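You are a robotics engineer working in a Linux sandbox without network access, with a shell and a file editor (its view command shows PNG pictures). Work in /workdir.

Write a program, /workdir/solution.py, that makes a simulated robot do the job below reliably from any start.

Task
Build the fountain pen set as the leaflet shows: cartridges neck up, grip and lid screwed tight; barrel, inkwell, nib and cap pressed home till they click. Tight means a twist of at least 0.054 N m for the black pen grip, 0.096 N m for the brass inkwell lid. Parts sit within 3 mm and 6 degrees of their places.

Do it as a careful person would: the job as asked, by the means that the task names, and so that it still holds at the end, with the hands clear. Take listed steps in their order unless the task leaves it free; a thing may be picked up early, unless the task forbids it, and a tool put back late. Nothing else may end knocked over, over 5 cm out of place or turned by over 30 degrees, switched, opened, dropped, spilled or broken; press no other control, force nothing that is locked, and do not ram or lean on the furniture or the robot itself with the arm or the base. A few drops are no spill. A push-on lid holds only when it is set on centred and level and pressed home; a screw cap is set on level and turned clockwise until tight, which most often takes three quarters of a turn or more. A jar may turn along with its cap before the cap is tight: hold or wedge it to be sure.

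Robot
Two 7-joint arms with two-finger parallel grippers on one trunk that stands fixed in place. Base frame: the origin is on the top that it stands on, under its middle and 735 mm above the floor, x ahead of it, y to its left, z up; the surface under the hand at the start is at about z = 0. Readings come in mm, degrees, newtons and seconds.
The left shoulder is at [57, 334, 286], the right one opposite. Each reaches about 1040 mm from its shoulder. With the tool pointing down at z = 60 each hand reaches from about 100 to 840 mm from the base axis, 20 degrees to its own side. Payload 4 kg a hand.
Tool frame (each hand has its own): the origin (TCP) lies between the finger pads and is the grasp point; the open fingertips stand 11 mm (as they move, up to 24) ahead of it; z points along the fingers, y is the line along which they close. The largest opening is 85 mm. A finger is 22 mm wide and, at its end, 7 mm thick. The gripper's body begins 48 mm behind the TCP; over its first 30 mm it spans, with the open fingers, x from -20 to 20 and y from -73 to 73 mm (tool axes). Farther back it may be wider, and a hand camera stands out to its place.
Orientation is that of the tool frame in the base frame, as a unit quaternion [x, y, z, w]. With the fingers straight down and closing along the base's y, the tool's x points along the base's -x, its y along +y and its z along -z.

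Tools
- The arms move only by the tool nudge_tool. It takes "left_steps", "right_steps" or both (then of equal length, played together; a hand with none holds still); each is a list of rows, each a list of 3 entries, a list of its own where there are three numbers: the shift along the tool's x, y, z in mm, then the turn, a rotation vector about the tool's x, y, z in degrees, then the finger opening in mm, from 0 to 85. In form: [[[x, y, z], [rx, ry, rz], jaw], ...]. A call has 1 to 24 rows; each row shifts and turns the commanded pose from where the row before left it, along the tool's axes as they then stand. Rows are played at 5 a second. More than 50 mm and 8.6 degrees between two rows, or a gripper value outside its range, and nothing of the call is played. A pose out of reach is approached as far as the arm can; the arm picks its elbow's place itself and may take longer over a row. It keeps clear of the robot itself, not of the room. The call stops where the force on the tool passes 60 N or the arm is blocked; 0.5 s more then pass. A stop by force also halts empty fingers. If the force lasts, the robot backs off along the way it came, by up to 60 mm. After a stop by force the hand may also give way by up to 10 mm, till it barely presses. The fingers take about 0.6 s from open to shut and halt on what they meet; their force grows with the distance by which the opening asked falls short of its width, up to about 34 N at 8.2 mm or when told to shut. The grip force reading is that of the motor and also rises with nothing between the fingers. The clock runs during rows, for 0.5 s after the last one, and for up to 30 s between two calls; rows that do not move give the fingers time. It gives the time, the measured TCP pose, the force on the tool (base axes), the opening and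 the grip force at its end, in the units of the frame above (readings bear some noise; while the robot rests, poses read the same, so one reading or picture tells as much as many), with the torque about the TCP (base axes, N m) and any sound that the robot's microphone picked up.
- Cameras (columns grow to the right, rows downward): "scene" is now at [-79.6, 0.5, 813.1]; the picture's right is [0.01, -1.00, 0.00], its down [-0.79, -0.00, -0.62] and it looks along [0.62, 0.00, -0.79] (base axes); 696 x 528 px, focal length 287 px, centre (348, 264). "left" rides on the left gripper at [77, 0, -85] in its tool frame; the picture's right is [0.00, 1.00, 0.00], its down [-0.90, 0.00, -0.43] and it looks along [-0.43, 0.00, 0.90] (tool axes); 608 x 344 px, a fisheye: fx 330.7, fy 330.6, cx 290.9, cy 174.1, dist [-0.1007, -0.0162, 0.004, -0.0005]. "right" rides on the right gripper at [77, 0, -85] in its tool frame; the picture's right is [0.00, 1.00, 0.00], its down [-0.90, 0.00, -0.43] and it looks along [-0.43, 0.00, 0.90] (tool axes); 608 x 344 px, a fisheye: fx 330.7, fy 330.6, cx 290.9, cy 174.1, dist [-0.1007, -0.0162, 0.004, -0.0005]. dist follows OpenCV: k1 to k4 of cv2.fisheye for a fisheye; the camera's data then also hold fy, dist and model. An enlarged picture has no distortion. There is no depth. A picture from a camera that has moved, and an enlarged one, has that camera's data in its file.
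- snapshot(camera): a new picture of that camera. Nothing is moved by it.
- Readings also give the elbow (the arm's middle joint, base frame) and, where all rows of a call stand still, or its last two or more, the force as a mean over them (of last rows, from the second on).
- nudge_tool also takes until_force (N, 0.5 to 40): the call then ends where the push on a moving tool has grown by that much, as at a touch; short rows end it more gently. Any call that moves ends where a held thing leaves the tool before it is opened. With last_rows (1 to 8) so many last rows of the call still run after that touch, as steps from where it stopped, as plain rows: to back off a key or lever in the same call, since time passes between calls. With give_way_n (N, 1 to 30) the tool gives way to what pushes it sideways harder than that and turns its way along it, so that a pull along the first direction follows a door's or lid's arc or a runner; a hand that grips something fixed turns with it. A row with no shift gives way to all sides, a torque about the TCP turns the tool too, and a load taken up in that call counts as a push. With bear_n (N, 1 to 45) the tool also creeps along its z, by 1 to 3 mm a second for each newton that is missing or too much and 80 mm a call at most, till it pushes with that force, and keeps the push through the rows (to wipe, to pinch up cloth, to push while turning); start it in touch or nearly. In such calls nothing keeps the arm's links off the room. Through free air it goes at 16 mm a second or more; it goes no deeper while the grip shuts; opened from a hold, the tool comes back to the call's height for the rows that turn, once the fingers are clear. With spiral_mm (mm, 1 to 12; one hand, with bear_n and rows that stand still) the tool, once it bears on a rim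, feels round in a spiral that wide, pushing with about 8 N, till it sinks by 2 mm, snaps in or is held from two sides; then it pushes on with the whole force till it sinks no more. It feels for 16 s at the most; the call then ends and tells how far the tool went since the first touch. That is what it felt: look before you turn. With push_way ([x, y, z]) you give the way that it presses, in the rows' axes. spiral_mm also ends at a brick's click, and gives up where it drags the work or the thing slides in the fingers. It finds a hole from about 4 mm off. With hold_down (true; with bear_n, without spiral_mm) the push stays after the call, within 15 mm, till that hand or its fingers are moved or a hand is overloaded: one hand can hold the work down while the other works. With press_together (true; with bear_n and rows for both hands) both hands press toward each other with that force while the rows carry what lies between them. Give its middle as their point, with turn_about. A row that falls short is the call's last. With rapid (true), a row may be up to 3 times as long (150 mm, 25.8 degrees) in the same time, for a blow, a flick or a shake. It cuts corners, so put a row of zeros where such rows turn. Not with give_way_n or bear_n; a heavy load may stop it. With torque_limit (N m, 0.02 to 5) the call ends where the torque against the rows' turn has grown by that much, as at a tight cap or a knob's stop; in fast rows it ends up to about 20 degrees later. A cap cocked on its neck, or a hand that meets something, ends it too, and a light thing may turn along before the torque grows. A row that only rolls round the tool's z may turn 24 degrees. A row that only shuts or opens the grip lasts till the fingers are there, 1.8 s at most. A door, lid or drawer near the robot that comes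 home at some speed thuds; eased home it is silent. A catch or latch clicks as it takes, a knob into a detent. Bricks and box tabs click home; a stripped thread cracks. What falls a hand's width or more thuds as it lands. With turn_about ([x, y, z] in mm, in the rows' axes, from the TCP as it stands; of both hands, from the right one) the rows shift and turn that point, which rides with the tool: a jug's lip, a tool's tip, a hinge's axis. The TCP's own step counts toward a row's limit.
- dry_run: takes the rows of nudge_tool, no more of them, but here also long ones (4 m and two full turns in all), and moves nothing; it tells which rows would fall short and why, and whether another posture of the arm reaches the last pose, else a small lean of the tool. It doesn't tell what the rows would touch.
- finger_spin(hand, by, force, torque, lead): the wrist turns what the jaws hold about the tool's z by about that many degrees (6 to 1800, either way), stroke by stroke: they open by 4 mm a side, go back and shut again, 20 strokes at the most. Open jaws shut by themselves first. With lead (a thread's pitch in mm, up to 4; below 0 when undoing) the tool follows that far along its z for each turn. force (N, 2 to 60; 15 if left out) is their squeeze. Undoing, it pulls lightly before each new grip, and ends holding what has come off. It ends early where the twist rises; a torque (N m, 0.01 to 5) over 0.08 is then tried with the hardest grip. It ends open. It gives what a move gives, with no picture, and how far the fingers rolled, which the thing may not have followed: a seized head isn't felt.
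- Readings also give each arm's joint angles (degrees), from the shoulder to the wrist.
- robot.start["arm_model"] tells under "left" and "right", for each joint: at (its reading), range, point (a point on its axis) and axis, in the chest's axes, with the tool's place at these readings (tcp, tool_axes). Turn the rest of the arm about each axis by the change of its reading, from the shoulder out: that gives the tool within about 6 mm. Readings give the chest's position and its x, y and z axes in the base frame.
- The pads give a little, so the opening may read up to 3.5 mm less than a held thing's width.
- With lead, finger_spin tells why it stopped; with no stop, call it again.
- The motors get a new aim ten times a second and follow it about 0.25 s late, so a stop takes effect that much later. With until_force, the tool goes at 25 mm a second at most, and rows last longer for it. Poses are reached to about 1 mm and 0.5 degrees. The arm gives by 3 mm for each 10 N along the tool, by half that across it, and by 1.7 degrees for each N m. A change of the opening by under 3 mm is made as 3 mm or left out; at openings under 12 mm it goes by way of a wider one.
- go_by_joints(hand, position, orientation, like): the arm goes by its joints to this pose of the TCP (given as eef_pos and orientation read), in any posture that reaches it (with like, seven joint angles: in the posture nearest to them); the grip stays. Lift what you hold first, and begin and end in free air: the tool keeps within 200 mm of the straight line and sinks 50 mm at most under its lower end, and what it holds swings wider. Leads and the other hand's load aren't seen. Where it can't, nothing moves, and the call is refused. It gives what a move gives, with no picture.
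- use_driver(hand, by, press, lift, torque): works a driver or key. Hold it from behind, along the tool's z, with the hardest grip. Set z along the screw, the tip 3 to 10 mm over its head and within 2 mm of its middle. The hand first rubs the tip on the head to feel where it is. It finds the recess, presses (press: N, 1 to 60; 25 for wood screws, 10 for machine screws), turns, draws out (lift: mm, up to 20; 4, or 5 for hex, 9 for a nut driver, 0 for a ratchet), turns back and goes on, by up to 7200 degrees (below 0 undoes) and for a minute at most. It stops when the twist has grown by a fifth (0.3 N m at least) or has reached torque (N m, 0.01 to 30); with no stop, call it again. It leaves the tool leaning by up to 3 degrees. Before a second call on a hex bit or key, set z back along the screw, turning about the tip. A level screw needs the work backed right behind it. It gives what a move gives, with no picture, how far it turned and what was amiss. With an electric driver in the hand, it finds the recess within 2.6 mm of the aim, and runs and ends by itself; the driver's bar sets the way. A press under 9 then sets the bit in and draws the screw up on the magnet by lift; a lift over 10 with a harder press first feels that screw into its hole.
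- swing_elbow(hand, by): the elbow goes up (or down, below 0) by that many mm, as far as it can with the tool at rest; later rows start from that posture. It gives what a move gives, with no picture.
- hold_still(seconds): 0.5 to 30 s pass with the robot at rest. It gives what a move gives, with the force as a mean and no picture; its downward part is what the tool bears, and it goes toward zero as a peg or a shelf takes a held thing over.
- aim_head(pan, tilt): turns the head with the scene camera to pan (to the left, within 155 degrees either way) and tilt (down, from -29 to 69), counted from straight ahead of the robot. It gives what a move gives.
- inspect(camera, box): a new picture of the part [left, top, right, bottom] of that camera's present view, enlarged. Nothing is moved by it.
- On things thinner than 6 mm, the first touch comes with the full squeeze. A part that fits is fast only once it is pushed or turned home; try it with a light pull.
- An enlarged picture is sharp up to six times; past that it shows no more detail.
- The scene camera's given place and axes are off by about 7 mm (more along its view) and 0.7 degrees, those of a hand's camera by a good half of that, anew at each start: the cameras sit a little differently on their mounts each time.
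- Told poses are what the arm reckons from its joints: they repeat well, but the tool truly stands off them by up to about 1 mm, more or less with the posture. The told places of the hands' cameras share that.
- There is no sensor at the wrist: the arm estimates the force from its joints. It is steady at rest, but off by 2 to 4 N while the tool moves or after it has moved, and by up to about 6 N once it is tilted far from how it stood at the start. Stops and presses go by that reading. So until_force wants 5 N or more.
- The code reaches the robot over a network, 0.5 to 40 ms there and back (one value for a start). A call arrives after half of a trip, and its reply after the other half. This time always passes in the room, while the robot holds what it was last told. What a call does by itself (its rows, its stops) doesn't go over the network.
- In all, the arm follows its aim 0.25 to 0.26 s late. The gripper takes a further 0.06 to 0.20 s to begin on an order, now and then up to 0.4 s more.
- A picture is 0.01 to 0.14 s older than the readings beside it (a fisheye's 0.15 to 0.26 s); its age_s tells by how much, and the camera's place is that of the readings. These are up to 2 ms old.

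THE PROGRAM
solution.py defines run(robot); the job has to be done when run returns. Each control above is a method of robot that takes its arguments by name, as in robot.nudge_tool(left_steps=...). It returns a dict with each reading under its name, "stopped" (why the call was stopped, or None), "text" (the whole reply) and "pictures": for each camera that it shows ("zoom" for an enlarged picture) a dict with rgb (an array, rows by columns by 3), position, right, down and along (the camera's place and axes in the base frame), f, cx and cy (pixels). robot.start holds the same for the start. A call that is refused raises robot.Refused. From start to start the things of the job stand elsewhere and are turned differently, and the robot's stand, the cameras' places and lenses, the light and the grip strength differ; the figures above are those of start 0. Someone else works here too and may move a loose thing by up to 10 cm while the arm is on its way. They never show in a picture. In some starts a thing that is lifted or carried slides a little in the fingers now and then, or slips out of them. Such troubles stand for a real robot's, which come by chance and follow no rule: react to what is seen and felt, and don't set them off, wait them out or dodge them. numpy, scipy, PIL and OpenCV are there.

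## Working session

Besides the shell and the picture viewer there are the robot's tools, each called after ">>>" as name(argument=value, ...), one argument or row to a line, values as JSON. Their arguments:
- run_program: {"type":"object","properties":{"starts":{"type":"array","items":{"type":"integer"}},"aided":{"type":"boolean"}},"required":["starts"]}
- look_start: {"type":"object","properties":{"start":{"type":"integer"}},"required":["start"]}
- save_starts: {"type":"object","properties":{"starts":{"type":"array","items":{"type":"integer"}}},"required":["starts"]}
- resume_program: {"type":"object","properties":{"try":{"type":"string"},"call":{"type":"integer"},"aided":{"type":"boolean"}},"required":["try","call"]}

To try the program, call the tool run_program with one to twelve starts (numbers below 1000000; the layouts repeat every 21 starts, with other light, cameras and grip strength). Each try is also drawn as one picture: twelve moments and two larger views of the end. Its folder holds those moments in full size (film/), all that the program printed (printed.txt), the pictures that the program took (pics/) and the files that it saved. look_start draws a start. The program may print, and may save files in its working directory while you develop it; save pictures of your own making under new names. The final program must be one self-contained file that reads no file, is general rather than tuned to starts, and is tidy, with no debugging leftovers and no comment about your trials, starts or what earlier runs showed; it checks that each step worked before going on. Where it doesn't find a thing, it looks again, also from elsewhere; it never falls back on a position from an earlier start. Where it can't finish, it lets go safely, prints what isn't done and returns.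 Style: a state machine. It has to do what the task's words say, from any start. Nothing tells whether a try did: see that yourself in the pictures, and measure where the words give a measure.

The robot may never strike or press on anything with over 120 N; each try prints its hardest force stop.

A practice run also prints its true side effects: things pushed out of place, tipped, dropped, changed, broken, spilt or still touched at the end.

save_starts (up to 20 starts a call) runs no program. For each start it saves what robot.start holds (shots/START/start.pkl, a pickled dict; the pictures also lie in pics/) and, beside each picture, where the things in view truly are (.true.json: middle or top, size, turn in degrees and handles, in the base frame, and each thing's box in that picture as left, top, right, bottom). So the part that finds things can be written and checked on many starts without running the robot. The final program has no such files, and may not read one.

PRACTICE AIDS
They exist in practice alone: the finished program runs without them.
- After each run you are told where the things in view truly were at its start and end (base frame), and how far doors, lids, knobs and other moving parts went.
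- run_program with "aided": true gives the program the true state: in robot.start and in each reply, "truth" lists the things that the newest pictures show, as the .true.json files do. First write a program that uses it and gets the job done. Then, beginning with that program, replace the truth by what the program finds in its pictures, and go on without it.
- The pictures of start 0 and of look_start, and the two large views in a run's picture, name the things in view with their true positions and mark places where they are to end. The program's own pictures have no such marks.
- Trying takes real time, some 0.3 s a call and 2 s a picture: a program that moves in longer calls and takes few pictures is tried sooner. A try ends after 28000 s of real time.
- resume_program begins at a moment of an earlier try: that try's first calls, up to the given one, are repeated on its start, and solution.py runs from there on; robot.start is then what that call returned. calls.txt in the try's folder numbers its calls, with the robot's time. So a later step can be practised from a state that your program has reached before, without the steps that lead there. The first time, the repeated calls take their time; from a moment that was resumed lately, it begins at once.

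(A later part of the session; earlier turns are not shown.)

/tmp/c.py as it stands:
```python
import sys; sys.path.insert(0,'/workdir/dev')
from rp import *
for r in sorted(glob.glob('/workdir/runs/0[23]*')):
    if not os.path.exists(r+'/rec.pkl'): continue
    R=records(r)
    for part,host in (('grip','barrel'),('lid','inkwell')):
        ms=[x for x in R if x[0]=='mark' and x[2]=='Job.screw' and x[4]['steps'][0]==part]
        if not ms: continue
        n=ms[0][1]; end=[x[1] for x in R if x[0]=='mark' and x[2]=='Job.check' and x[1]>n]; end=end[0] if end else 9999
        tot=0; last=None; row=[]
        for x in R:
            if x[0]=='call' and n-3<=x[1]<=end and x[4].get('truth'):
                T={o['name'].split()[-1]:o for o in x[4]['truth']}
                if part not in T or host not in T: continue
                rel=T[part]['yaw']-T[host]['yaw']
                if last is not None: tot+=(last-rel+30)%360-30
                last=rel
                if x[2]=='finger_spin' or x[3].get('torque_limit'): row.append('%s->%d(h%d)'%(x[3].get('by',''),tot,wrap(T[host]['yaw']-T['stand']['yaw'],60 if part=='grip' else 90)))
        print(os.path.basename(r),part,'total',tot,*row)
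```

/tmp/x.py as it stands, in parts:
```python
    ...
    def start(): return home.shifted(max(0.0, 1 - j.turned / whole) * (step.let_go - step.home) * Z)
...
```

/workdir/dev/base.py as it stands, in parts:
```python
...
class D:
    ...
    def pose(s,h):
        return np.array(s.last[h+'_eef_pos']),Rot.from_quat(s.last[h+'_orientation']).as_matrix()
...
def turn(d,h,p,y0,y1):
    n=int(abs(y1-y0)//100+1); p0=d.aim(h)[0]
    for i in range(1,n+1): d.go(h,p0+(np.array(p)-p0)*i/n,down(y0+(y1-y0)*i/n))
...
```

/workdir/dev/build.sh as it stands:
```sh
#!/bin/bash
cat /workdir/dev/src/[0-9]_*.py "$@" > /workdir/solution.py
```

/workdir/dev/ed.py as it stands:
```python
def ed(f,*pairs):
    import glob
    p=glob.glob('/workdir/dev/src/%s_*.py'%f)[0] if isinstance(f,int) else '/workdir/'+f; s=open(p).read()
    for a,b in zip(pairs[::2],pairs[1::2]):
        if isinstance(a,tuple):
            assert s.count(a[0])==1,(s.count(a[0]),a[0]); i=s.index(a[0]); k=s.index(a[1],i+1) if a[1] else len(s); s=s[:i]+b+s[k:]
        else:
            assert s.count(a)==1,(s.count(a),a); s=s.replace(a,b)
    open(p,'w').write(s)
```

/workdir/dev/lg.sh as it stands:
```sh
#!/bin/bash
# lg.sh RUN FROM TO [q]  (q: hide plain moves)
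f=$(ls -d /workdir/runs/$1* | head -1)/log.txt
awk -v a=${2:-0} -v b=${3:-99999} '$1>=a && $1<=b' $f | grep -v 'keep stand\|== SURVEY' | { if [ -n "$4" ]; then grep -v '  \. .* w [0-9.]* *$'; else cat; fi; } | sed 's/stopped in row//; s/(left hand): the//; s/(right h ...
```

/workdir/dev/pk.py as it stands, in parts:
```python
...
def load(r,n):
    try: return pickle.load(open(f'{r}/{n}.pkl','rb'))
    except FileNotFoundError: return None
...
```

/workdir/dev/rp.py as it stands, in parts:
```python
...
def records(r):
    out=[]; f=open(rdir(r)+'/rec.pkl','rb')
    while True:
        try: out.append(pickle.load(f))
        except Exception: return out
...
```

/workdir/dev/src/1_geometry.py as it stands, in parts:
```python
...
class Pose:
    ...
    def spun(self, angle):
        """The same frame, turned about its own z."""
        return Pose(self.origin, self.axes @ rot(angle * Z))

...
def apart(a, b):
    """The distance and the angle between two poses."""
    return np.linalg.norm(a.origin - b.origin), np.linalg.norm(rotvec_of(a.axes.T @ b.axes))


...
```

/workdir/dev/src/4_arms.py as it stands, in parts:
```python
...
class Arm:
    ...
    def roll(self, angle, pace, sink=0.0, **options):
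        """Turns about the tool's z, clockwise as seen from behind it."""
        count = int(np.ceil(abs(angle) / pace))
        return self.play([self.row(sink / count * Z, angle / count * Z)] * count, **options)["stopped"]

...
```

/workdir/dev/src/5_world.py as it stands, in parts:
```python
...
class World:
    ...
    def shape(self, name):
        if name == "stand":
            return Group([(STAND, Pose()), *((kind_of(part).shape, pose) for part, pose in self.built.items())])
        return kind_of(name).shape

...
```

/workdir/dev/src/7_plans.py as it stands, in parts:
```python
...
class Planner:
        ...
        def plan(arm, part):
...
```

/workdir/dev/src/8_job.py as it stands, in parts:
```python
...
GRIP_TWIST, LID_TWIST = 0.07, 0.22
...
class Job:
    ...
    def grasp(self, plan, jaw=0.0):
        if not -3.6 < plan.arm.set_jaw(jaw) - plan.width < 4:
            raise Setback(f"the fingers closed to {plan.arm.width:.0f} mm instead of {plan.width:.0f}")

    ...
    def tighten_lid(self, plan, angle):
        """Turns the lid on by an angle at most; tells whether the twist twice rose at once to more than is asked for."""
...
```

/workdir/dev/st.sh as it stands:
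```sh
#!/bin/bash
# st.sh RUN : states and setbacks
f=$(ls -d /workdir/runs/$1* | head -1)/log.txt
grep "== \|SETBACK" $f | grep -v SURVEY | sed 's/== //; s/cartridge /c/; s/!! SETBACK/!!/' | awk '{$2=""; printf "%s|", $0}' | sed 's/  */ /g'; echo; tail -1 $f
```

>>> resume_program(
  try="033_start5",
  call=335,
  aided=true,
)

```text
start 5: the program ran to its end; ended at 840 s after 93 calls; force stops 0; side effects: none; picture: runs/036_start5/film.png
truly, at the start (base frame, mm): green marble stand middle [290.0, 103.0, 33.0], turned -49.0 degrees; ink cartridge middle [285.0, -257.0, 46.0], turned -90.0 degrees; ink cartridge middle [285.0, -302.0, 46.0], turned -90.0 degrees; ink cartridge middle [285.0, -347.0, 46.0], turned -90.0 degrees; six-sided pen barrel middle [425.0, -30.0, 44.0], turned -90.0 degrees; black pen grip middle [463.0, 41.0, 16.0], turned 45.0 degrees; gold pen nib middle [425.0, 80.0, 30.0], turned -90.0 degrees; peach pen cap middle [452.0, 157.0, 17.0], turned 114.0 degrees; blue inkwell middle [475.0, -150.0, 29.0], turned -79.0 degrees; brass inkwell lid middle [439.0, -359.0, 16.0], turned 98.0 degrees; pen set leaflet middle [626.0, -140.0, 133.0], turned -89.0 degrees; cream craft board middle [355.0, -100.0, 12.0], turned -90.0 degrees
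truly, at the end (base frame, mm): green marble stand middle [290.0, 104.0, 33.0], turned -49.0 degrees; ink cartridge middle [285.0, -302.0, 46.0], turned -90.0 degrees; ink cartridge middle [285.0, -347.0, 46.0], turned -90.0 degrees; six-sided pen barrel middle [290.0, 104.0, 66.0], turned -49.0 degrees; black pen grip middle [290.0, 104.0, 112.0], turned -102.0 degrees; peach pen cap middle [291.0, 103.0, 133.0], turned -43.0 degrees; blue inkwell middle [252.0, 147.0, 43.0], turned -48.0 degrees; brass inkwell lid middle [252.0, 147.0, 62.0], turned -96.0 degrees; cream craft board middle [355.0, -100.0, 12.0], turned -90.0 degrees; orange t-shirt middle [261.0, 487.0, 38.0], its own corners (two of the hem, then the upper outer ends) [[188.0, 487.0, 1.0], [260.0, 501.0, 1.0], [314.0, 394.0, 1.0], [212.0, 572.0, 1.0]], the middle of its top edge [340.0, 478.0, 7.0], 19% lying open
SCREW: the lid isn't on the stand
run down 654.0 host -49.0 z 56.0
tau 0.015 STOP rolled 0.0 660.0 host -48.0 z 56.0
tau 0.040      rolled 6.0 663.0 host -50.0 z 56.0
tau 0.040      rolled 6.0 668.0 host -50.0 z 56.0
tau 0.040      rolled 6.0 674.0 host -50.0 z 56.0
tau 0.040      rolled 6.0 680.0 host -50.0 z 56.0
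tau 0.040      rolled 6.0 686.0 host -50.0 z 56.0
tau 0.040      rolled 6.0 692.0 host -50.0 z 56.0
tau 0.040      rolled 6.0 698.0 host -50.0 z 56.0
tau 0.040 STOP rolled 0.0 705.0 host -48.0 z 55.0
tau 0.065 STOP rolled 0.0 712.0 host -48.0 z 55.0
tau 0.090 STOP rolled 0.0 718.0 host -49.0 z 55.0
tau 0.115 STOP rolled 0.0 721.0 host -49.0 z 55.0
tau 0.140 STOP rolled 0.0 721.0 host -48.0 z 55.0
tau 0.165 STOP rolled 0.0 722.0 host -48.0 z 55.0
tau 0.190 STOP rolled 0.0 722.0 host -48.0 z 55.0
tau 0.215 STOP rolled 0.0 721.0 host -48.0 z 55.0
dev stop
```

```bash
cd /workdir && for r in 026_start0 032_start1 032_start7 033_start4 033_start5 033_start9 036_start5; do echo "-- $r"; awk '/== (INSERT|SCREW|RESEAT) lid/{on=1} /== CHECK lid/{on=0} on&&/heard/' runs/$r/log.txt | cut -c1-170 | head -12; done; dev/lg.sh 036_start5 335 372 | cut -c1-150
```

```text
-- 026_start0
 360   575    . nudge r 14 {'torque_limit': 0.25} [245.7 247.8  80.8] F [-0.6 -1.   0.5] w 31.7 stopped in row 3 (right hand): the torque grew by the amount asked; th ['h
 361   577    . nudge r 3  [245.7 247.8  80.7] F [-0.4 -1.1  0.4] w 41.6  ['heard: snap']
-- 032_start1
 287   484    . nudge r 5 {'until_force': 7.0} [224.7 146.3  85.3] F [-0.5 -2.8  5.3] w 32.5  ['heard: pop']
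 288   485    . nudge r 3  [224.6 146.3  85.3] F [ 1.4 -1.6  0.5] w 40.5  ['heard: snap']
-- 032_start7
 325   539    . nudge l 6  [243.4  35.   82.9] F [3.1 0.8 1.2] w 31.5  ['heard: pop']
 326   540    . nudge l 3  [243.4  35.   82.9] F [-1.3 -0.8 -0.4] w 42.2  ['heard: snap']
-- 033_start4
 281   523    . nudge r 3 {'bear_n': 10, 'spiral_mm': 3} [179.9  76.5  86. ] F [1.6 5.2 4.9] w 31.6  ['heard: pop']
 472   805    . nudge l 2  [178.9  76.1  57.9] F [-2.1  1.6 20.3] w 41.9  ['heard: snap']
-- 033_start5
 316   530    . nudge r 23  [295.6  30.3 199.6] F [0.1 0.8 2.3] w 0.0 stopped in row 17 (right hand): the held thing left the tool; the comm ['heard: thud']
 361   606    . nudge l 6  [251.8 149.2  81.1] F [ 0.8  1.  -0.2] w 32.3  ['heard: pop']
 362   607    . nudge l 3  [250.8 148.4  80.5] F [-1.3  0.  -0.2] w 41.5  ['heard: snap']
-- 033_start9
 316   531    . nudge r 3  [299.4 163.9  82.9] F [ 0.   2.  -0.8] w 31.6  ['heard: pop']
 318   535    . nudge r 3  [299.2 163.8  81.8] F [-1.3 -0.8 -0.6] w 42.0  ['heard: snap']
-- 036_start5
 335 0 plan strokes 60.0 right at [252.8 148.1 80.9] swing 78 lean 0 cost 19.1 open 42
 336 568 l 13 [329.9 539.4 300.9] F [-1.8 -2.9 0.4] w 40.1 
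 337 574 r 22 [251.4 147.5 111.9] F [1.2 2.4 1.5] w 42.5 ['heard: thud']
 339 574 host off stand [1.4 0.4 0.1] [0.7 1.1 0.9]
 339 574 seated lid 0.28 None
 339 574 !! SETBACK the lid isn't on the stand
 339 574 == RECOVER lid
 340 577 r 3 [251.4 147.5 111.8] F [1.2 2.3 1.4] w 42.5 
 341 579 r 3 {'uf': 25} [251.1 147. 156.6] F [1.6 1.6 1.2] w 42.5 
 342 585 r 22 [ 331.6 -538.7 300.3] F [1.3 1.3 3.3] w 42.5 
 344 585 keep lid 0.80 [ 277.3 -397.5 9.1] err [ 0.3 0.5 -0.4] tilt 0/0 yaw 0.0/102.0
 344 585 == PICK lid
 344 585 plan pick right at [ 278.2 -400.7 37.4] swing -50 lean 8 cost 2.9 open 48
 345 590 r 11 [ 278.8 -401.8 77.4] F [0.4 1.3 3.4] w 48.3 
 347 591 keep lid 0.81 [ 276.4 -396.5 9.1] err [-0.6 1.5 -0.4] tilt 0/0 yaw 0.0/102.0
 347 591 plan pick right at [ 277.2 -399.7 37.4] swing -50 lean 8 cost 2.9 open 42
 348 594 r 9 {'uf': 12.0} [ 278.2 -400.6 36.9] F [0.9 1.7 2.2] w 42.5 
 349 595 r 3 [ 278.3 -400.6 37.1] F [0.9 2.3 2.4] w 32.0 
 350 597 r 4 {'uf': 25} [ 278.2 -400.2 58. ] F [1.4 1.8 1.2] w 32.0 
 351 598 r 2 [ 277.7 -399.7 76.4] F [2.4 0.8 3.6] w 32.0 
 351 598 == INSERT lid
 352 603 r 24 [254.8 78.9 196.2] F [2. 1. 0.8] w 32.0 
 353 605 r 6 [252.4 151.1 106.5] F [1.8 1.1 2.8] w 32.0 
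 355 606 in_hand lid 0.69 moved [-0.6 -0.2 -0.1] [ 0.1 -1.3 -0. ] err [-1.8 -0.3 0.2] tilt 1/0 yaw 160.9/-97.0 
 355 606 host off stand [ 0.5 -0.4 0. ] [ 0.6 0. -0.8]
 356 608 r 3 [252.7 150.4 93.8] F [1.7 0.1 2.5] w 32.0 
 357 610 r 5 {'uf': 7.0} [251.7 150.3 87.7] F [2.4 1.1 7.5] w 32.0 
 357 610 feel_in True foot 50.6
 358 612 r 3 [251.8 150.3 87.7] F [1.4 1.7 3.9] w 40.1 
 359 612 r 2 [250.8 150.4 110.4] F [0.5 1.6 2. ] w 40.1 
 359 612 plan strokes 90.0 left at [251.3 148.1 80.9] swing 40 lean 0 cost 23.8 open 42
 360 619 r 24 [ 332.1 -538.8 303.2] F [2.1 1.8 1.7] w 40.1 
 361 620 r 1 [ 330.1 -539.8 299.7] F [1.8 3. 3.2] w 40.1 
 362 623 l 14 [253.8 148. 112.3] F [-2.3 -2.4 1.1] w 42.8 
 364 624 host off stand [-0.8 -0.3 -0. ] [ 0.4 -0.3 -0.1]
 364 624 seated lid 0.76 proud 4.4 err [-1. -0.3 -1.1] tilt 1/0 yaw -48.4/-96.0
 365 627 l 6 {'uf': 12.0} [250.6 147.7 84.7] F [-1.2 -3.9 -0.8] w 42.8 
 366 629 l 3 [250.5 147.1 84.9] F [-1. -3.1 -0.7] w 32.0 
 367 630 l 6 [251.3 147.3 84.4] F [ 0.9 -1.2 -0.5] w 31.6 
 368 632 l 3 [250.6 147.3 83.4] F [-1.4 -3.5 -1.6] w 42.2 
 369 633 l 5 [251.1 147.6 84.7] F [-2.4 -3.4 0.9] w 42.2 
 370 635 l 3 [251.1 147.6 84.7] F [-2.5 -3.6 1. ] w 32.0 
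 371 637 l 6 [252. 147.3 84.3] F [-1.2 0.9 3. ] w 31.6 
 372 638 l 3 [251.1 147.2 83.1] F [-1.5 -0.2 0.6] w 42.2 
```

```bash
cd /workdir/dev
cp /tmp/c.py turns.py; sed -i "s#for r in sorted(glob.glob('/workdir/runs/0\[23\]\*')):#for r in sorted(sum((glob.glob('/workdir/runs/%s*'%a) for a in sys.argv[1:]),[])):#" turns.py
python - <<'E'
from ed import ed
ed(6,'pose = pose.spun(off_flat if abs(off_flat) < 7 else 0)','pose = pose.spun(off_flat / 2 if abs(off_flat) < 7 else 0)')
ed(8,'GRIP_TWIST, LID_TWIST = 0.07, 0.22','GRIP_TWIST, LID_TWIST = 0.078, 0.22',
('''    def tighten_lid(self''','''

def run(robot)'''),'''    def tighten_lid(self, plan, angle):
        """Turns the lid on by an angle at most; tells whether the twist rose, and at once rose again after a further turn."""
        arm = plan.arm
        self.grasp(plan, plan.width - 2)
        if not arm.roll(angle - 10, 2, torque_limit=LID_TWIST):
            return False
        arm.roll(14, 2)  # a light grip slips before the thread takes harm
        arm.roll(-2, 2)
        before = arm.tool
        return bool(arm.roll(14, 2, torque_limit=LID_TWIST)) and apart(before, arm.tool)[1] < 9
''')
E
tail -22 src/8_job.py; ./build.sh dbg.py
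```

```text
        bottomed = to_home and push > limit and height < goal + (0.7 if clicks else 3.0)
        return bool(clicks and self.link.clicks >= self.clicks_due or bottomed)

    def tighten_grip(self, plan, angle):
        """Turns the grip on by an angle at most; tells whether the twist twice rose to more than is asked for."""
        replies = (self.link.call("finger_spin", hand=plan.arm.name, by=by, force=25, torque=GRIP_TWIST) for by in (angle, 25))
        return all("torque" in (reply["stopped"] or "") for reply in replies)

    def tighten_lid(self, plan, angle):
        """Turns the lid on by an angle at most; tells whether the twist rose, and at once rose again after a further turn."""
        arm = plan.arm
        self.grasp(plan, plan.width - 2)
        if not arm.roll(angle - 10, 2, torque_limit=LID_TWIST):
            return False
        arm.roll(14, 2)  # a light grip slips before the thread takes harm
        arm.roll(-2, 2)
        before = arm.tool
        return bool(arm.roll(14, 2, torque_limit=LID_TWIST)) and apart(before, arm.tool)[1] < 9


def run(robot):
    Job(robot).run()
```

```bash
cd /workdir/dev && python - <<'E'
from ed import ed
ed(8,'arm.roll(angle - 10, 2, torque_limit=LID_TWIST)','arm.roll(angle - 22, 2, torque_limit=LID_TWIST)','(plan, min(60.0, stroke))','(plan, min(75.0, stroke))')
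E
./build.sh dbg.py
```

```text
(no output)
```

>>> run_program(
  starts=[2,3,6,10],
  aided=true,
)

```text
start 2: the program ran to its end; ended at 712 s after 421 calls; force stops 0; side effects: none; picture: runs/037_start2/film.png
truly, at the start (base frame, mm): green marble stand middle [242.0, 232.0, 33.0], turned -96.0 degrees; ink cartridge middle [202.0, -188.0, 46.0], turned -90.0 degrees; ink cartridge middle [202.0, -233.0, 46.0], turned -90.0 degrees; ink cartridge middle [202.0, -278.0, 46.0], turned -90.0 degrees; six-sided pen barrel middle [341.0, 39.0, 44.0], turned -90.0 degrees; black pen grip middle [391.0, 5.0, 16.0], turned -149.0 degrees; gold pen nib middle [341.0, 149.0, 30.0], turned -90.0 degrees; peach pen cap middle [414.0, 194.0, 17.0], turned -34.0 degrees; blue inkwell middle [261.0, -142.0, 29.0], turned 71.0 degrees; brass inkwell lid middle [346.0, -349.0, 16.0], turned 83.0 degrees; pen set leaflet middle [571.0, 6.0, 133.0], turned -90.0 degrees; cream craft board middle [271.0, -31.0, 12.0], turned -90.0 degrees; orange t-shirt middle [211.0, 587.0, 38.0], its own corners (two of the hem, then the upper outer ends) [[137.0, 587.0, 1.0], [210.0, 601.0, 1.0], [264.0, 494.0, 1.0], [161.0, 672.0, 1.0]], the middle of its top edge [290.0, 578.0, 7.0], 19% lying open
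truly, at the end (base frame, mm): green marble stand middle [241.0, 232.0, 33.0], turned -96.0 degrees; ink cartridge middle [253.0, 172.0, 68.0], turned -126.0 degrees; ink cartridge middle [218.0, 176.0, 68.0], turned -140.0 degrees; six-sided pen barrel middle [241.0, 232.0, 66.0], turned -36.0 degrees; black pen grip middle [241.0, 232.0, 112.0], turned -117.0 degrees; gold pen nib middle [241.0, 232.0, 136.0], turned -95.0 degrees; peach pen cap middle [241.0, 231.0, 133.0], turned -95.0 degrees; blue inkwell middle [247.0, 289.0, 42.0], turned 84.0 degrees; brass inkwell lid middle [247.0, 289.0, 61.0], turned 154.0 degrees; orange t-shirt middle [211.0, 587.0, 38.0], its own corners (two of the hem, then the upper outer ends) [[137.0, 587.0, 1.0], [210.0, 601.0, 1.0], [264.0, 494.0, 1.0], [161.0, 672.0, 1.0]], the middle of its top edge [290.0, 578.0, 7.0], 19% lying open
The barrel is in place.
The cartridge 1 is in place.
The grip is in place.
The nib is in place.
The cap is in place.
The inkwell is in place.
The lid is in place.
The cartridge 2 is in place.
The cartridge 3 is in place.
The pen set is built.

start 3: the program ran to its end; ended at 692 s after 416 calls; force stops 0; side effects: none; picture: runs/037_start3/film.png
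truly, at the start (base frame, mm): green marble stand middle [237.0, 236.0, 33.0], turned 101.0 degrees; ink cartridge middle [235.0, -107.0, 46.0], turned -90.0 degrees; ink cartridge middle [235.0, -152.0, 46.0], turned -90.0 degrees; ink cartridge middle [235.0, -197.0, 46.0], turned -90.0 degrees; six-sided pen barrel middle [375.0, 120.0, 44.0], turned -90.0 degrees; black pen grip middle [359.0, 26.0, 16.0], turned -125.0 degrees; gold pen nib middle [375.0, 230.0, 30.0], turned -90.0 degrees; peach pen cap middle [327.0, 339.0, 17.0], turned -44.0 degrees; blue inkwell middle [373.0, -170.0, 29.0], turned -152.0 degrees; brass inkwell lid middle [259.0, 21.0, 16.0], turned -164.0 degrees; pen set leaflet middle [573.0, 41.0, 133.0], turned -91.0 degrees; cream craft board middle [305.0, 50.0, 12.0], turned -90.0 degrees; orange t-shirt middle [211.0, 637.0, 38.0], its own corners (two of the hem, then the upper outer ends) [[137.0, 637.0, 1.0], [210.0, 651.0, 1.0], [264.0, 544.0, 1.0], [161.0, 722.0, 1.0]], the middle of its top edge [290.0, 628.0, 7.0], 19% lying open
truly, at the end (base frame, mm): green marble stand middle [237.0, 238.0, 33.0], turned 101.0 degrees; ink cartridge middle [237.0, 238.0, 77.0], turned -17.0 degrees; ink cartridge middle [209.0, 291.0, 68.0], turned -18.0 degrees; ink cartridge middle [243.0, 299.0, 68.0], turned 4.0 degrees; six-sided pen barrel middle [237.0, 238.0, 66.0], turned -18.0 degrees; black pen grip middle [237.0, 238.0, 112.0], turned 162.0 degrees; gold pen nib middle [237.0, 238.0, 136.0], turned 100.0 degrees; peach pen cap middle [237.0, 239.0, 133.0], turned 98.0 degrees; blue inkwell middle [249.0, 181.0, 42.0], turned -169.0 degrees; brass inkwell lid middle [249.0, 181.0, 61.0], turned -92.0 degrees; orange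 t-shirt middle [211.0, 637.0, 38.0], its own corners (two of the hem, then the upper outer ends) [[137.0, 637.0, 1.0], [210.0, 651.0, 1.0], [264.0, 544.0, 1.0], [161.0, 722.0, 1.0]], the middle of its top edge [290.0, 628.0, 7.0], 19% lying open
The barrel is in place.
The cartridge 1 is in place.
The grip is in place.
The nib is in place.
The cap is in place.
The inkwell is in place.
The lid is in place.
The cartridge 2 is in place.
INSERT: the right hand didn't get to its goal: it fell short
SURVEY: the cartridge 3 slipped out of the fingers
The cartridge 3 is in place.
The pen set is built.

start 6: the program ran to its end; ended at 571 s after 314 calls; force stops 0; side effects: none; picture: runs/037_start6/film.png
truly, at the start (base frame, mm): green marble stand middle [240.0, 88.0, 33.0], turned 69.0 degrees; ink cartridge middle [235.0, -107.0, 46.0], turned -90.0 degrees; ink cartridge middle [235.0, -152.0, 46.0], turned -90.0 degrees; ink cartridge middle [235.0, -197.0, 46.0], turned -90.0 degrees; six-sided pen barrel middle [375.0, 120.0, 44.0], turned -90.0 degrees; black pen grip middle [305.0, 225.0, 16.0], turned -36.0 degrees; gold pen nib middle [375.0, 230.0, 30.0], turned -90.0 degrees; peach pen cap middle [438.0, 296.0, 17.0], turned 55.0 degrees; blue inkwell middle [399.0, 52.0, 29.0], turned 116.0 degrees; brass inkwell lid middle [415.0, -185.0, 16.0], turned -63.0 degrees; pen set leaflet middle [572.0, 50.0, 133.0], turned -90.0 degrees; cream craft board middle [305.0, 50.0, 12.0], turned -90.0 degrees
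truly, at the end (base frame, mm): green marble stand middle [240.0, 88.0, 33.0], turned 69.0 degrees; ink cartridge middle [241.0, 89.0, 78.0], turned -97.0 degrees; ink cartridge middle [235.0, -152.0, 46.0], turned -90.0 degrees; ink cartridge middle [235.0, -197.0, 46.0], turned -90.0 degrees; six-sided pen barrel middle [241.0, 89.0, 66.0], turned -171.0 degrees; black pen grip middle [241.0, 90.0, 112.0], turned -137.0 degrees; gold pen nib middle [242.0, 90.0, 136.0], turned 71.0 degrees; peach pen cap middle [242.0, 91.0, 133.0], turned 66.0 degrees; blue inkwell middle [399.0, 52.0, 29.0], turned 116.0 degrees; brass inkwell lid middle [415.0, -185.0, 16.0], turned -63.0 degrees; orange t-shirt middle [211.0, 637.0, 38.0], its own corners (two of the hem, then the upper outer ends) [[137.0, 637.0, 1.0], [210.0, 651.0, 1.0], [264.0, 544.0, 1.0], [161.0, 722.0, 1.0]], the middle of its top edge [290.0, 628.0, 7.0], 19% lying open
The barrel is in place.
The cartridge 1 is in place.
The grip is in place.
The nib is in place.
The cap is in place.
PICK: the left hand didn't get to its goal: it fell short
PICK: the left hand didn't get to its goal: it fell short
PICK: the left hand didn't get to its goal: it fell short
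PICK: the left hand didn't get to its goal: it fell short
PICK: the left hand didn't get to its goal: it fell short
PICK: the left hand didn't get to its goal: it fell short
PICK: the left hand didn't get to its goal: it fell short
PICK: the left hand didn't get to its goal: it fell short
Not done: inkwell, lid, cartridge 2, cartridge 3

start 10: the program ran to its end; ended at 445 s after 258 calls; force stops 0; side effects: none; picture: runs/037_start10/film.png
truly, at the start (base frame, mm): green marble stand middle [323.0, 279.0, 33.0], turned 167.0 degrees; ink cartridge middle [235.0, -207.0, 46.0], turned -90.0 degrees; ink cartridge middle [235.0, -252.0, 46.0], turned -90.0 degrees; ink cartridge middle [235.0, -297.0, 46.0], turned -90.0 degrees; six-sided pen barrel middle [375.0, 20.0, 44.0], turned -90.0 degrees; black pen grip middle [443.0, -122.0, 16.0], turned -78.0 degrees; gold pen nib middle [375.0, 130.0, 30.0], turned -90.0 degrees; peach pen cap middle [360.0, 173.0, 17.0], turned -52.0 degrees; blue inkwell middle [395.0, -234.0, 29.0], turned 98.0 degrees; brass inkwell lid middle [236.0, -354.0, 16.0], turned 165.0 degrees; pen set leaflet middle [575.0, -45.0, 133.0], turned -88.0 degrees; cream craft board middle [305.0, -50.0, 12.0], turned -90.0 degrees; orange t-shirt middle [211.0, 537.0, 38.0], its own corners (two of the hem, then the upper outer ends) [[138.0, 537.0, 1.0], [210.0, 551.0, 1.0], [264.0, 444.0, 1.0], [162.0, 622.0, 1.0]], the middle of its top edge [290.0, 528.0, 7.0], 19% lying open
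truly, at the end (base frame, mm): green marble stand middle [323.0, 278.0, 33.0], turned 167.0 degrees; ink cartridge middle [324.0, 278.0, 78.0], turned -14.0 degrees; ink cartridge middle [235.0, -252.0, 46.0], turned -90.0 degrees; ink cartridge middle [235.0, -297.0, 46.0], turned -90.0 degrees; six-sided pen barrel middle [324.0, 278.0, 66.0], turned -74.0 degrees; black pen grip middle [324.0, 278.0, 112.0], turned -102.0 degrees; gold pen nib middle [324.0, 279.0, 136.0], turned 167.0 degrees; peach pen cap middle [284.0, -55.0, 36.0], turned -77.0 degrees; blue inkwell middle [395.0, -234.0, 29.0], turned 98.0 degrees; brass inkwell lid middle [236.0, -354.0, 16.0], turned 165.0 degrees; orange t-shirt middle [211.0, 537.0, 38.0], its own corners (two of the hem, then the upper outer ends) [[138.0, 537.0, 1.0], [210.0, 551.0, 1.0], [264.0, 444.0, 1.0], [162.0, 622.0, 1.0]], the middle of its top edge [290.0, 528.0, 7.0], 19% lying open
The barrel is in place.
INSERT: the cartridge 1 slipped out of the fingers
The cartridge 1 is in place.
The grip is in place.
The nib is in place.
INSERT: no hand gets into place to put in the cap
INSERT: no hand gets into place to put in the cap
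INSERT: no hand gets into place to put in the cap
INSERT: no hand gets into place to put in the cap
INSERT: no hand gets into place to put in the cap
INSERT: no hand gets into place to put in the cap
INSERT: no hand gets into place to put in the cap
INSERT: no hand gets into place to put in the cap
Not done: cap, inkwell, lid, cartridge 2, cartridge 3
```

```bash
cd /workdir && for n in 2 3 6 10; do dev/st.sh 037_start$n | cut -c1-900; done; cd dev; python turns.py 037
```

```text
0 ORIENT barrel|21 PICK barrel|28 INSERT barrel|48 CHECK barrel|54 PICK c1|61 INSERT c1|75 PUSH c1|92 CHECK c1|98 PICK grip|105 HAND_OVER grip|117 INSERT grip|124 SCREW grip|161 SQUARE grip|167 CHECK grip|173 PICK nib|180 INSERT nib|189 CHECK nib|195 PICK cap|202 HAND_OVER cap|215 INSERT cap|226 CHECK cap|232 PICK inkwell|239 INSERT inkwell|255 CHECK inkwell|263 PICK lid|270 INSERT lid|281 SCREW lid|362 CHECK lid|370 PICK c2|377 INSERT c2|391 CHECK c2|398 PICK c3|406 INSERT c3|417 CHECK c3|420 FINISH|
 421   712 END cpu 56
0 ORIENT barrel|22 PICK barrel|29 INSERT barrel|46 CHECK barrel|53 PICK c1|60 INSERT c1|78 PUSH c1|101 CHECK c1|107 PICK grip|114 HAND_OVER grip|125 INSERT grip|132 SCREW grip|169 SQUARE grip|174 CHECK grip|180 PICK nib|187 INSERT nib|198 CHECK nib|204 PICK cap|211 HAND_OVER cap|222 INSERT cap|236 CHECK cap|242 PICK inkwell|249 INSERT inkwell|263 CHECK inkwell|270 PICK lid|277 INSERT lid|284 SCREW lid|329 CHECK lid|336 PICK c2|343 INSERT c2|356 CHECK c2|363 PICK c3|370 INSERT c3|373 !! the right hand didn't get to its goal: it fell short|373 RECOVER c3|374 !! the c3 slipped out of the fingers|374 RECOVER c3|379 PICK c3|386 HAND_OVER c3|397 INSERT c3|411 CHECK c3|414 FINISH|
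 416   692 END cpu 57
0 ORIENT barrel|18 PICK barrel|25 INSERT barrel|40 CHECK barrel|46 PICK c1|53 INSERT c1|70 PUSH c1|91 CHECK c1|97 PICK grip|105 HAND_OVER grip|120 INSERT grip|127 SCREW grip|164 SQUARE grip|169 CHECK grip|175 PICK nib|182 INSERT nib|202 CHECK nib|208 PICK cap|215 HAND_OVER cap|231 INSERT cap|245 CHECK cap|251 PICK inkwell|253 !! the left hand didn't get to its goal: it fell short|253 RECOVER inkwell|259 PICK inkwell|261 !! the left hand didn't get to its goal: it fell short|261 RECOVER inkwell|267 PICK inkwell|269 !! the left hand didn't get to its goal: it fell short|269 RECOVER inkwell|276 PICK inkwell|278 !! the left hand didn't get to its goal: it fell short|278 RECOVER inkwell|284 PICK inkwell|286 !! the left hand didn't get to its goal: it fell short|286 RECOVER inkwell|292 PICK inkwell|294 !! the left hand didn't get to its goal: it fell short|294 RECOVER inkwell|301 PICK inkwell|
 314   570 END cpu 40
0 ORIENT barrel|19 PICK barrel|26 INSERT barrel|41 CHECK barrel|47 PICK c1|54 INSERT c1|55 !! the c1 slipped out of the fingers|55 RECOVER c1|60 PICK c1|68 HAND_OVER c1|81 INSERT c1|90 PUSH c1|103 CHECK c1|109 PICK grip|116 HAND_OVER grip|130 INSERT grip|137 SCREW grip|174 SQUARE grip|179 CHECK grip|185 PICK nib|193 INSERT nib|203 CHECK nib|209 PICK cap|216 HAND_OVER cap|236 INSERT cap|236 !! no hand gets into place to put in the cap|236 RECOVER cap|240 INSERT cap|240 !! no hand gets into place to put in the cap|240 RECOVER cap|242 INSERT cap|242 !! no hand gets into place to put in the cap|242 RECOVER cap|244 INSERT cap|244 !! no hand gets into place to put in the cap|244 RECOVER cap|246 INSERT cap|246 !! no hand gets into place to put in the cap|246 RECOVER cap|248 INSERT cap|248 !! no hand gets into place to put in the cap|248 RECOVER cap|250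 INSERT cap|250 !! no hand gets into place 
 258   444 END cpu 41
037_start10 grip total 1076.0 75.0->1073(h0) 25->1076(h-1)
037_start2 grip total 1072.0 75.0->1072(h0) 25->1072(h0)
037_start2 lid total 717.0 ->710(h0) ->718(h0) ->718(h0) ->718(h0) ->718(h0) ->718(h0) ->718(h0) ->717(h0) ->718(h0) ->718(h0) ->718(h0) ->717(h0)
037_start3 grip total 1080.0 75.0->1074(h0) 25->1080(h2)
037_start3 lid total 720.0 ->714(h0) ->720(h0)
037_start6 grip total 1072.0 75.0->1071(h0) 25->1072(h0)
```

```bash
cd /workdir && dev/lg.sh 037_start6 245 262 | cut -c1-200; echo; dev/lg.sh 037_start10 209 240 | cut -c1-200; echo;  dev/lg.sh 037_start3 363 380 | cut -c1-200; echo; dev/lg.sh 037_start2 315 362 | cut -c1-170 | grep -v " [rl] [356] \["
```

```text
 245 433 r 4 [242.5 90.6 196.8] F [ 0.9 -0.4 -1.4] w 24.3 
 245 433 == CHECK cap
 246 434 r 1 [241.4 90.5 199.8] F [ 0. 0.4 -1. ] w 30.4 
 248 435 host off stand [ 0. 0. -0.] [0. 0. 0.]
 248 435 seated cap 0.68 proud -3.7 err [-2.3 -1.7 -3.7] tilt 0/2 yaw 69.3/66.0
 249 441 r 19 [ 329.6 -541. 301. ] F [ 0.1 -1.4 -0.3] w 30.4 
 251 441 == PICK inkwell
 251 441 plan pick left at [399.4 50.8 46.5] swing -22 lean 8 cost 2.4 open 58
 252 446 l 16 [396.1 75.2 100.4] F [ 1.3 0.6 -0.2] w 57.9 
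 253 447 l 1 [397.3 74.2 99.2] F [0.1 0.2 0.8] w 57.9 
 253 447 !! SETBACK the left hand didn't get to its goal: it fell short
 253 447 == RECOVER inkwell
 254 448 l 3 [397.3 74.2 99.3] F [0.2 0.2 0.9] w 57.9 
 255 451 l 4 {'uf': 25} [398.6 69.3 143.9] F [ 1.1 -0.7 -2.6] w 57.9 
 256 454 l 15 [328.3 539.3 300.4] F [ 0.8 -1.8 -1.6] w 57.9 
 257 457 . swing l 0 {'by': 154.0} [329.3 538.7 299.9] F [-0.3 -1. -0.8] w 57.9 
 259 457 == PICK inkwell
 259 457 plan pick left at [399.4 50.8 46.5] swing -22 lean 8 cost 2.4 open 58
 260 463 l 16 [396.8 77.8 99.9] F [-0.3 -0.7 -0.3] w 57.9 
 261 464 l 1 [397.1 77. 99.6] F [-0.4 -0.6 -0.8] w 57.9 
 261 464 !! SETBACK the left hand didn't get to its goal: it fell short
 261 464 == RECOVER inkwell
 262 465 l 3 [397.1 77. 99.6] F [-0.4 -0.6 -0.8] w 57.9 

 209 364 == PICK cap
 209 364 plan pick left at [380.3 190.4 34.3] swing 62 lean 0 cost 9.9 open 32
 210 369 l 14 [380.8 190.2 73. ] F [ 0.8 0.5 -0.2] w 33.1 
 212 370 keep cap 0.84 [380.3 190.3 17.2] err [-0.9 0.6 0.2] tilt 90/90 yaw -141.7/-52.0
 212 370 plan pick left at [379.5 189.7 34.3] swing 62 lean 0 cost 6.8 open 26
 213 373 l 9 {'uf': 12.0} [379.5 190. 34.3] F [-1.9 0.7 -0.7] w 26.0 
 214 375 l 3 [379.5 190. 34.3] F [-2.6 0.3 -0.2] w 16.1 
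 215 376 l 4 {'uf': 25} [379.6 190. 54.5] F [ 0.3 3.1 -3.6] w 16.1 
 216 377 l 2 [379.4 189.4 74.8] F [-0.2 -1.8 -1.9] w 16.1 
 216 377 == HAND_OVER cap
 216 377 plan pass [350. 0. 130.] right at [347. -43.8 151.8] swing -49 lean 42 cost 5.5 open 32
 217 380 l 13 [350.1 0.8 130.2] F [-2.5 -1.2 1.3] w 16.1 
 219 381 in_hand cap 0.74 moved [-0.2 0.2 -0. ] [-0. 0.1 0. ] err [-1.7 -0.4 -1. ] tilt 45/45 yaw -90.2/0.0 seen yaw -89.6
 219 381 plan pass [350.2 0.3 129.6] right at [347.2 -43.7 151.5] swing -50 lean 42 cost 5.5 open 32
 220 385 r 15 [340.5 -75.3 187.8] F [ 0.6 -1.1 0. ] w 33.1 
 222 386 offered cap 0.59 moved [-1.1 1.8 -0.2] [-147.9 1.6 -0.4] err [ 0.6 -1. -0. ] tilt 45/45 yaw -88.4/0.0
 222 386 plan pass [350.2 0.3 129.6] right at [354.7 -47.4 149.3] swing 115 lean 52 cost 7.7 open 32
 223 393 r 22 [357.9 -85.2 178.9] F [ 0. -0.8 -1.3] w 33.1 
 225 394 offered cap 0.63 moved [-0.7 -0.8 -1.1] [148.8 -2.3 1.2] err [-0.7 -0.5 1.5] tilt 44/45 yaw 1.2/0.0
 225 394 plan pass [350.2 0.3 129.6] right at [348.4 -43.7 154.2] swing -51 lean 41 cost 5.5 open 32
 226 399 r 22 [340.9 -75. 190.3] F [ 0.3 -0.2 -1.5] w 33.1 
 228 400 offered cap 0.56 moved [0.4 1. 1. ] [-151.9 2.2 -1.1] err [ 0.7 -1.2 0.3] tilt 45/45 yaw -88.6/0.0
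 228 400 plan pass [350.2 0.3 129.6] right at [354.9 -47.6 149.7] swing 118 lean 52 cost 7.7 open 32
 229 406 r 22 [357.6 -85.1 179.1] F [-1.1 0.2 -0.6] w 33.1 
 231 407 offered cap 0.62 moved [-0.4 -0.8 -0.9] [147.9 -1.8 1.2] err [-0.5 -0.6 1.4] tilt 44/45 yaw 3.8/0.0
 232 410 r 10 {'uf': 12.0} [353.1 -46.6 149.5] F [-1.9 -1.5 -0.7] w 33.1 
 233 411 r 3 [353.2 -46.8 149.6] F [-2. -1.8 -0.7] w 17.7 
 234 413 l 3 [350.2 0.8 130.1] F [-4. -0.7 0.7] w 32.0 
 235 414 l 4 [349.8 43. 172. ] F [-2.7 -2.5 0.3] w 32.0 
 236 418 l 18 [329.9 540.4 300.3] F [-1.9 -0.5 -0.2] w 32.0 
 236 418 == INSERT cap
 236 418 !! SETBACK no hand gets into place to put in the cap
 236 418 == RECOVER cap
 237 424 r 23 [ 333.7 -541.5 298. ] F [ 1.1 0.5 -1.1] w 17.2 
 238 424 r 1 [ 329.5 -539.8 299.7] F [ 1.8 -0.6 -1.1] w 17.2 
 240 424 == INSERT cap
 240 424 !! SETBACK no hand gets into place to put in the cap
 240 424 == RECOVER cap

 363 596 == PICK cartridge 3
 363 596 plan pick right at [ 239. -195.9 72.5] swing -32 lean 8 cost 3.2 open 23
 364 600 r 12 [ 241.4 -195.4 121.2] F [2. 0.5 2.3] w 23.2 
 366 601 keep cartridge 3 0.77 [ 235.3 -196. 9. ] err [ 0.3 1. -0.5] tilt 0/0 yaw -90.0/-90.0
 366 601 plan pick right at [ 238.7 -196. 72.5] swing -32 lean 8 cost 2.7 open 23
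 367 604 r 10 {'uf': 12.0} [ 240.2 -196.4 72.8] F [ 0.9 -0.6 0.7] w 22.9 
 368 606 r 3 [ 239.7 -196.4 72.6] F [ 1.2 -1. 0.6] w 7.2 
 369 607 r 4 {'uf': 25} [ 240.3 -195.9 92.6] F [ 1.8 0.7 -0.4] w 7.2 
 370 608 r 2 [ 238.5 -196.4 122.1] F [ 1.9 -0.7 -0.2] w 7.2 
 370 608 == INSERT cartridge 3
 371 613 r 24 [238. 278.4 233.3] F [ 1.8 -0.4 -1.1] w 7.2 
 372 614 r 4 [237.7 280.7 233.3] F [ 1.7 -0.1 -0.7] w 7.2 
 373 615 r 3 [238. 280.9 232.2] F [ 2. -0.3 -0.7] w 7.2 
 373 615 !! SETBACK the right hand didn't get to its goal: it fell short
 373 615 == RECOVER cartridge 3
 374 618 r 24 [ 281.5 -103.5 264.7] F [ 1.1 1.8 -0.4] w 0.0 13 held thing left the tool; the comm ['heard: thud']
 374 618 !! SETBACK the cartridge 3 slipped out of the fingers
 374 618 == RECOVER cartridge 3
 375 619 r 3 [ 281.7 -103.3 264.7] F [ 1.2 0.5 -0.8] w 0.0 
 376 621 r 3 {'uf': 25} [ 278.8 -102. 309.6] F [ 2.2 -0.2 0.5] w 0.0 
 377 624 r 13 [ 329.2 -541.5 298.7] F [ 0.8 -1.5 0.2] w 0.0 
 379 624 keep cartridge 3 0.84 [278.5 -64.7 12.6] err [ 1.1 1.3 -0.4] tilt 90/90 yaw -12.7/77.0
 379 624 == PICK cartridge 3
 379 624 plan pick left at [299. -69.3 34.4] swing 46 lean 0 cost 4.1 open 23
 380 632 l 19 [299.1 -68.5 75.9] F [-2.2 0.5 1.1] w 23.6 

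 316 541 r 4 [245.9 291.7 80.1] F [3.3 1.7 0.2] w 31.6 
 319 545 r 1 [245.1 290.6 80.4] F [ 0.1 -0.4 0.8] w 41.9 
 321 553 r 24 {'torque_limit': 0.22} [245.7 290.7 80.4] F [-0.1 -0.8 1.9] w 32.5 20 torque grew by the amount asked; t 
 322 554 r 7 [246. 290.4 80.2] F [-0.4 -1. 1.6] w 32.5 
 323 555 r 1 [245.9 290.4 80.2] F [ 0.4 -0.2 1.3] w 32.5 
 324 558 r 7 {'torque_limit': 0.22} [246.2 290.4 80.2] F [-1.1 -1.9 -0.3] w 31.9 
 326 561 r 4 [244.9 290.7 82.2] F [0. 0.2 0. ] w 42.5 
 328 564 r 24 {'torque_limit': 0.22} [244.8 290.8 82. ] F [0.4 0.1 0.4] w 31.6 5 torque grew by the amount asked; th 
 329 566 r 7 [245.3 290.7 81.8] F [2. 1.4 0.1] w 32.5 
 330 566 r 1 [245.3 290.7 81.8] F [0.7 1. 1.5] w 32.5 
 331 569 r 7 {'torque_limit': 0.22} [245.4 291.2 81.8] F [3.6 2.6 0.2] w 31.9 
 333 572 r 2 [245.6 290.4 80.8] F [0.4 0.1 0.6] w 42.5 
 335 575 r 24 {'torque_limit': 0.22} [244.8 290.7 80.4] F [ 0.3 -0.9 0.3] w 31.6 6 torque grew by the amount asked; th 
 336 577 r 7 [245.2 290.2 80.5] F [-0.8 -0.7 -0.2] w 32.5 
 337 577 r 1 [245.1 290.3 80.5] F [-1.7 -0.4 -0.5] w 32.5 
 338 580 r 7 {'torque_limit': 0.22} [245.3 290.7 80.4] F [1.9 1.6 0.6] w 31.9 
 340 582 r 2 [245.5 289.6 81.3] F [ 0.7 -0.9 0.9] w 42.5 
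 342 586 r 24 {'torque_limit': 0.22} [245.3 290. 81.2] F [-0.9 -0.9 0.6] w 31.9 6 torque grew by the amount asked; th 
 343 588 r 7 [245.6 289.9 81. ] F [ 0.4 -0.4 1.2] w 32.5 
 344 588 r 1 [245.6 289.9 81. ] F [-0.9 -0.7 1.4] w 32.5 
 345 591 r 7 {'torque_limit': 0.22} [245.6 289.7 80.9] F [-1. 0.8 1.1] w 31.6 
 347 594 r 2 [244.3 290.9 81.3] F [0.8 0. 2. ] w 41.9 
 349 597 r 24 {'torque_limit': 0.22} [244.8 290.9 81.3] F [-0.6 0.4 -0.7] w 31.6 6 torque grew by the amount asked; th 
 350 599 r 7 [245.2 291.1 81.2] F [-0.2 0.1 0. ] w 32.5 
 351 600 r 1 [245.2 291.1 81.2] F [-1. -0.8 -0.4] w 32.5 
 352 603 r 7 {'torque_limit': 0.22} [245.4 291.4 81.2] F [1.8 1.7 0.7] w 31.6 
 354 605 r 2 [244.8 290.3 80.6] F [-0.4 0.4 2.3] w 41.9 
 356 609 r 24 {'torque_limit': 0.22} [244.8 290.5 81.6] F [1.1 0.5 1.3] w 31.6 5 torque grew by the amount asked; th 
 357 610 r 7 [245.2 289.9 81.5] F [-0.3 0.9 -0.1] w 32.5 
 358 611 r 1 [245.2 290. 81.5] F [-2. 1. 0.6] w 32.5 
 359 612 r 7 {'torque_limit': 0.22} [245.3 289.8 81.5] F [-0.6 1. -1.3] w 32.5 3 torque grew by the amount asked; th 
 362 616 r 2 [245.2 290.1 112. ] F [0.4 1.3 0.1] w 41.9 
 362 616 == CHECK lid
```

```bash
cd /workdir/dev && dev=1; python - <<'E'
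from rp import *
for r,ns,h in (('037_start6',(249,252,253,256,257,260),'left'),('037_start3',(370,371,372,373),'right')):
    for x in records(r):
        if x[0]=='call' and x[1] in ns:
            print(x[1],x[4][h+'_eef_pos'],x[4][h+'_joint angles'],x[4][h+'_elbow'],[l[:260] for l in x[4]['text'].splitlines() if not l.startswith(('left_','right_','time','chest','head','truth')) and 'allow a turn' not in l and 'picture' not in l][:3])
import pickle
s=pickle.load(open('/workdir/shots/0/start.pkl','rb'))
for j in s['arm_model']['left']['joints'] if 'joints' in s['arm_model']['left'] else []: print(j)
print(s['arm_model']['left'] if 'joints' not in s['arm_model']['left'] else '')
E
./lg.sh 037_start6 231 245 | cut -c1-170
```

```text
249 [329.3, 539.9, 298.4] [75.4, -14.6, 101.9, 103.8, 14.8, 73.7, 22.6] [47.8, 430.0, 694.7] []
252 [396.1, 75.2, 100.4] [175.5, -70.6, 91.6, 102.6, 67.1, 90.8, -35.7] [453.9, 349.2, 432.0] ['left hand out of reach, approached as far as the arm can: row 16 (row 16: joint 1 at its end (1 is at the shoulder); short by 27.0 mm and 4.0 degrees)']
253 [397.3, 74.2, 99.2] [175.2, -70.7, 91.5, 102.7, 67.4, 90.4, -35.6] [455.1, 350.9, 431.0] ['left hand out of reach, approached as far as the arm can: row 1 (row 1: joint 1 at its end (1 is at the shoulder); short by 26.0 mm and 3.0 degrees)']
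256 [328.3, 539.3, 300.4] [85.8, -52.6, 65.0, 103.2, 46.7, 100.7, -22.0] [44.9, 659.9, 546.0] []
257 [329.3, 538.7, 299.9] [76.6, -12.9, 104.8, 103.6, 13.0, 73.6, 24.7] [53.0, 418.8, 696.9] []
260 [396.8, 77.8, 99.9] [175.1, -69.5, 92.8, 103.0, 66.6, 89.5, -35.4] [451.9, 351.2, 438.9] ['left hand out of reach, approached as far as the arm can: row 16 (row 16: joint 1 at its end (1 is at the shoulder); short by 28.0 mm and 3.0 degrees)']
370 [238.5, -196.4, 122.1] [25.9, 13.2, -5.6, 135.2, -4.7, 38.8, -27.8] [147.9, -292.8, 695.9] []
371 [238.0, 278.4, 233.3] [68.2, 55.4, -31.9, 37.2, 32.2, 95.7, 53.0] [193.9, -12.9, 528.2] []
372 [237.7, 280.7, 233.3] [68.8, 56.2, -31.8, 35.3, 32.5, 96.8, 54.5] [191.9, -7.8, 522.9] ['right hand out of reach, approached as far as the arm can: row 1 (row 1: the arm would meet the other arm; short by 21.0 mm and 6.0 degrees)']
373 [238.0, 280.9, 232.2] [68.7, 56.2, -31.8, 35.5, 32.5, 96.6, 54.4] [191.9, -7.8, 522.9] ['right hand out of reach, approached as far as the arm can: row 1 (row 1: the arm would meet the other arm; short by 33.0 mm and 2.0 degrees)']
{'at': [-38.79, 32.65, -72.05, 94.28, 31.81, 76.66, 141.72], 'range': [[-175.0, 175.0], [-126.0, 126.0], [-175.0, 175.0], [2.0, 145.0], [-175.0, 175.0], [-117.0, 117.0], [-175.0, 175.0]], 'point': [[60.0, 330.0, -128.3], [56.6, 334.2, 0.0], [141.1, 410.3, 177.2], [226.8, 476.6, 357.6], [383.4, 346.3, 313.2], [464.3, 282.4, 289.0], [464.5, 282.0, 121.5]], 'axis': [[0.0, 0.0, -1.0], [-0.6265, 0.7794, 0.0], [0.4204, 0.338, 0.842], [0.4312, 0.7421, -0.5132], [0.7647, -0.6025, -0.2286], [0.6189, 0.7855, -0.0001], [0.0017, -0.0014, -1.0]], 'slides': [False, False, False, False, False, False, False], 'tcp': [464.7, 281.8, -20.5], 'tool_axes': [[-1.0, -0.0008, -0.0017], [-0.0008, 1.0, -0.0014],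 [0.0017, -0.0014, -1.0]]}
 231 411 . swing l 0 {'by': 37.89999999999998} [329.4 539.9 298.5] F [ 0.3 -0.2 -1.3] w 32.0 
 231 411 == INSERT cap
 232 415 r 16 [241.5 91.3 214.7] F [-1. -0.8 -0.5] w 16.0 
 234 416 in_hand cap 0.53 moved [-0.8 -0.1 -0. ] [ 0.4 -0.4 -1.2] err [-0.9 0. -0.4] tilt 1/0 yaw 69.3/67.0 seen yaw 70.5
 234 416 host off stand [ 0.4 -0.3 -0. ] [0.5 1.1 1. ]
 235 418 r 2 [242.2 90.4 202.7] F [ 0.3 -0.1 0.9] w 16.0 
 236 424 r 24 {'uf': 7.0} [242.1 91. 161.4] F [-1.5 -1.2 1.8] w 16.0 24 TOUCH 
 236 424 feel_in True foot 106.3
 237 425 r 2 [242.4 91.2 161.1] F [-3.1 -2. 7.1] w 16.0 
 238 426 r 2 [242.5 91.4 160.3] F [-3.8 -3. 10.4] w 16.0 
 239 427 r 2 [242.2 91.3 158.7] F [-4.2 -2.4 12.5] w 16.0 
 240 428 r 2 [242.3 91.3 154.8] F [-3.5 -2.4 10.1] w 16.0 
 241 428 r 2 [242.5 91.6 152.8] F [-2.1 -2.8 13.2] w 16.0 
 242 429 r 2 [242.2 91.7 151.8] F [-3.8 -3.3 17.3] w 16.0 ['heard: snap']
 243 430 r 1 [242.2 91.6 151.9] F [-2.4 -0.8 6.8] w 16.0 
 243 430 press True goal 152.1 idle -0.7
 244 432 r 3 [242. 91.4 151.8] F [ 1.6 -1.7 -0.5] w 24.3 
 245 433 r 4 [242.5 90.6 196.8] F [ 0.9 -0.4 -1.4] w 24.3 
 245 433 == CHECK cap
```

```bash
cd /workdir && ls runs/037_start3/film | head -20; python - <<'E'
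import cv2,glob
f=sorted(glob.glob('/workdir/runs/037_start3/film/*'))
im=cv2.imread('/workdir/runs/037_start3/film.png'); print(im.shape)
h=im.shape[0]; cv2.imwrite('/tmp/a.png',cv2.resize(im,None,fx=1100/im.shape[1],fy=1100/im.shape[1],interpolation=cv2.INTER_AREA))
E
```

```text
00_0s.png
01_22s.png
02_61s.png
03_86s.png
04_109s.png
05_153s.png
06_199s.png
07_291s.png
08_365s.png
09_458s.png
10_633s.png
11_692s.png
(1000, 1280, 3)
```

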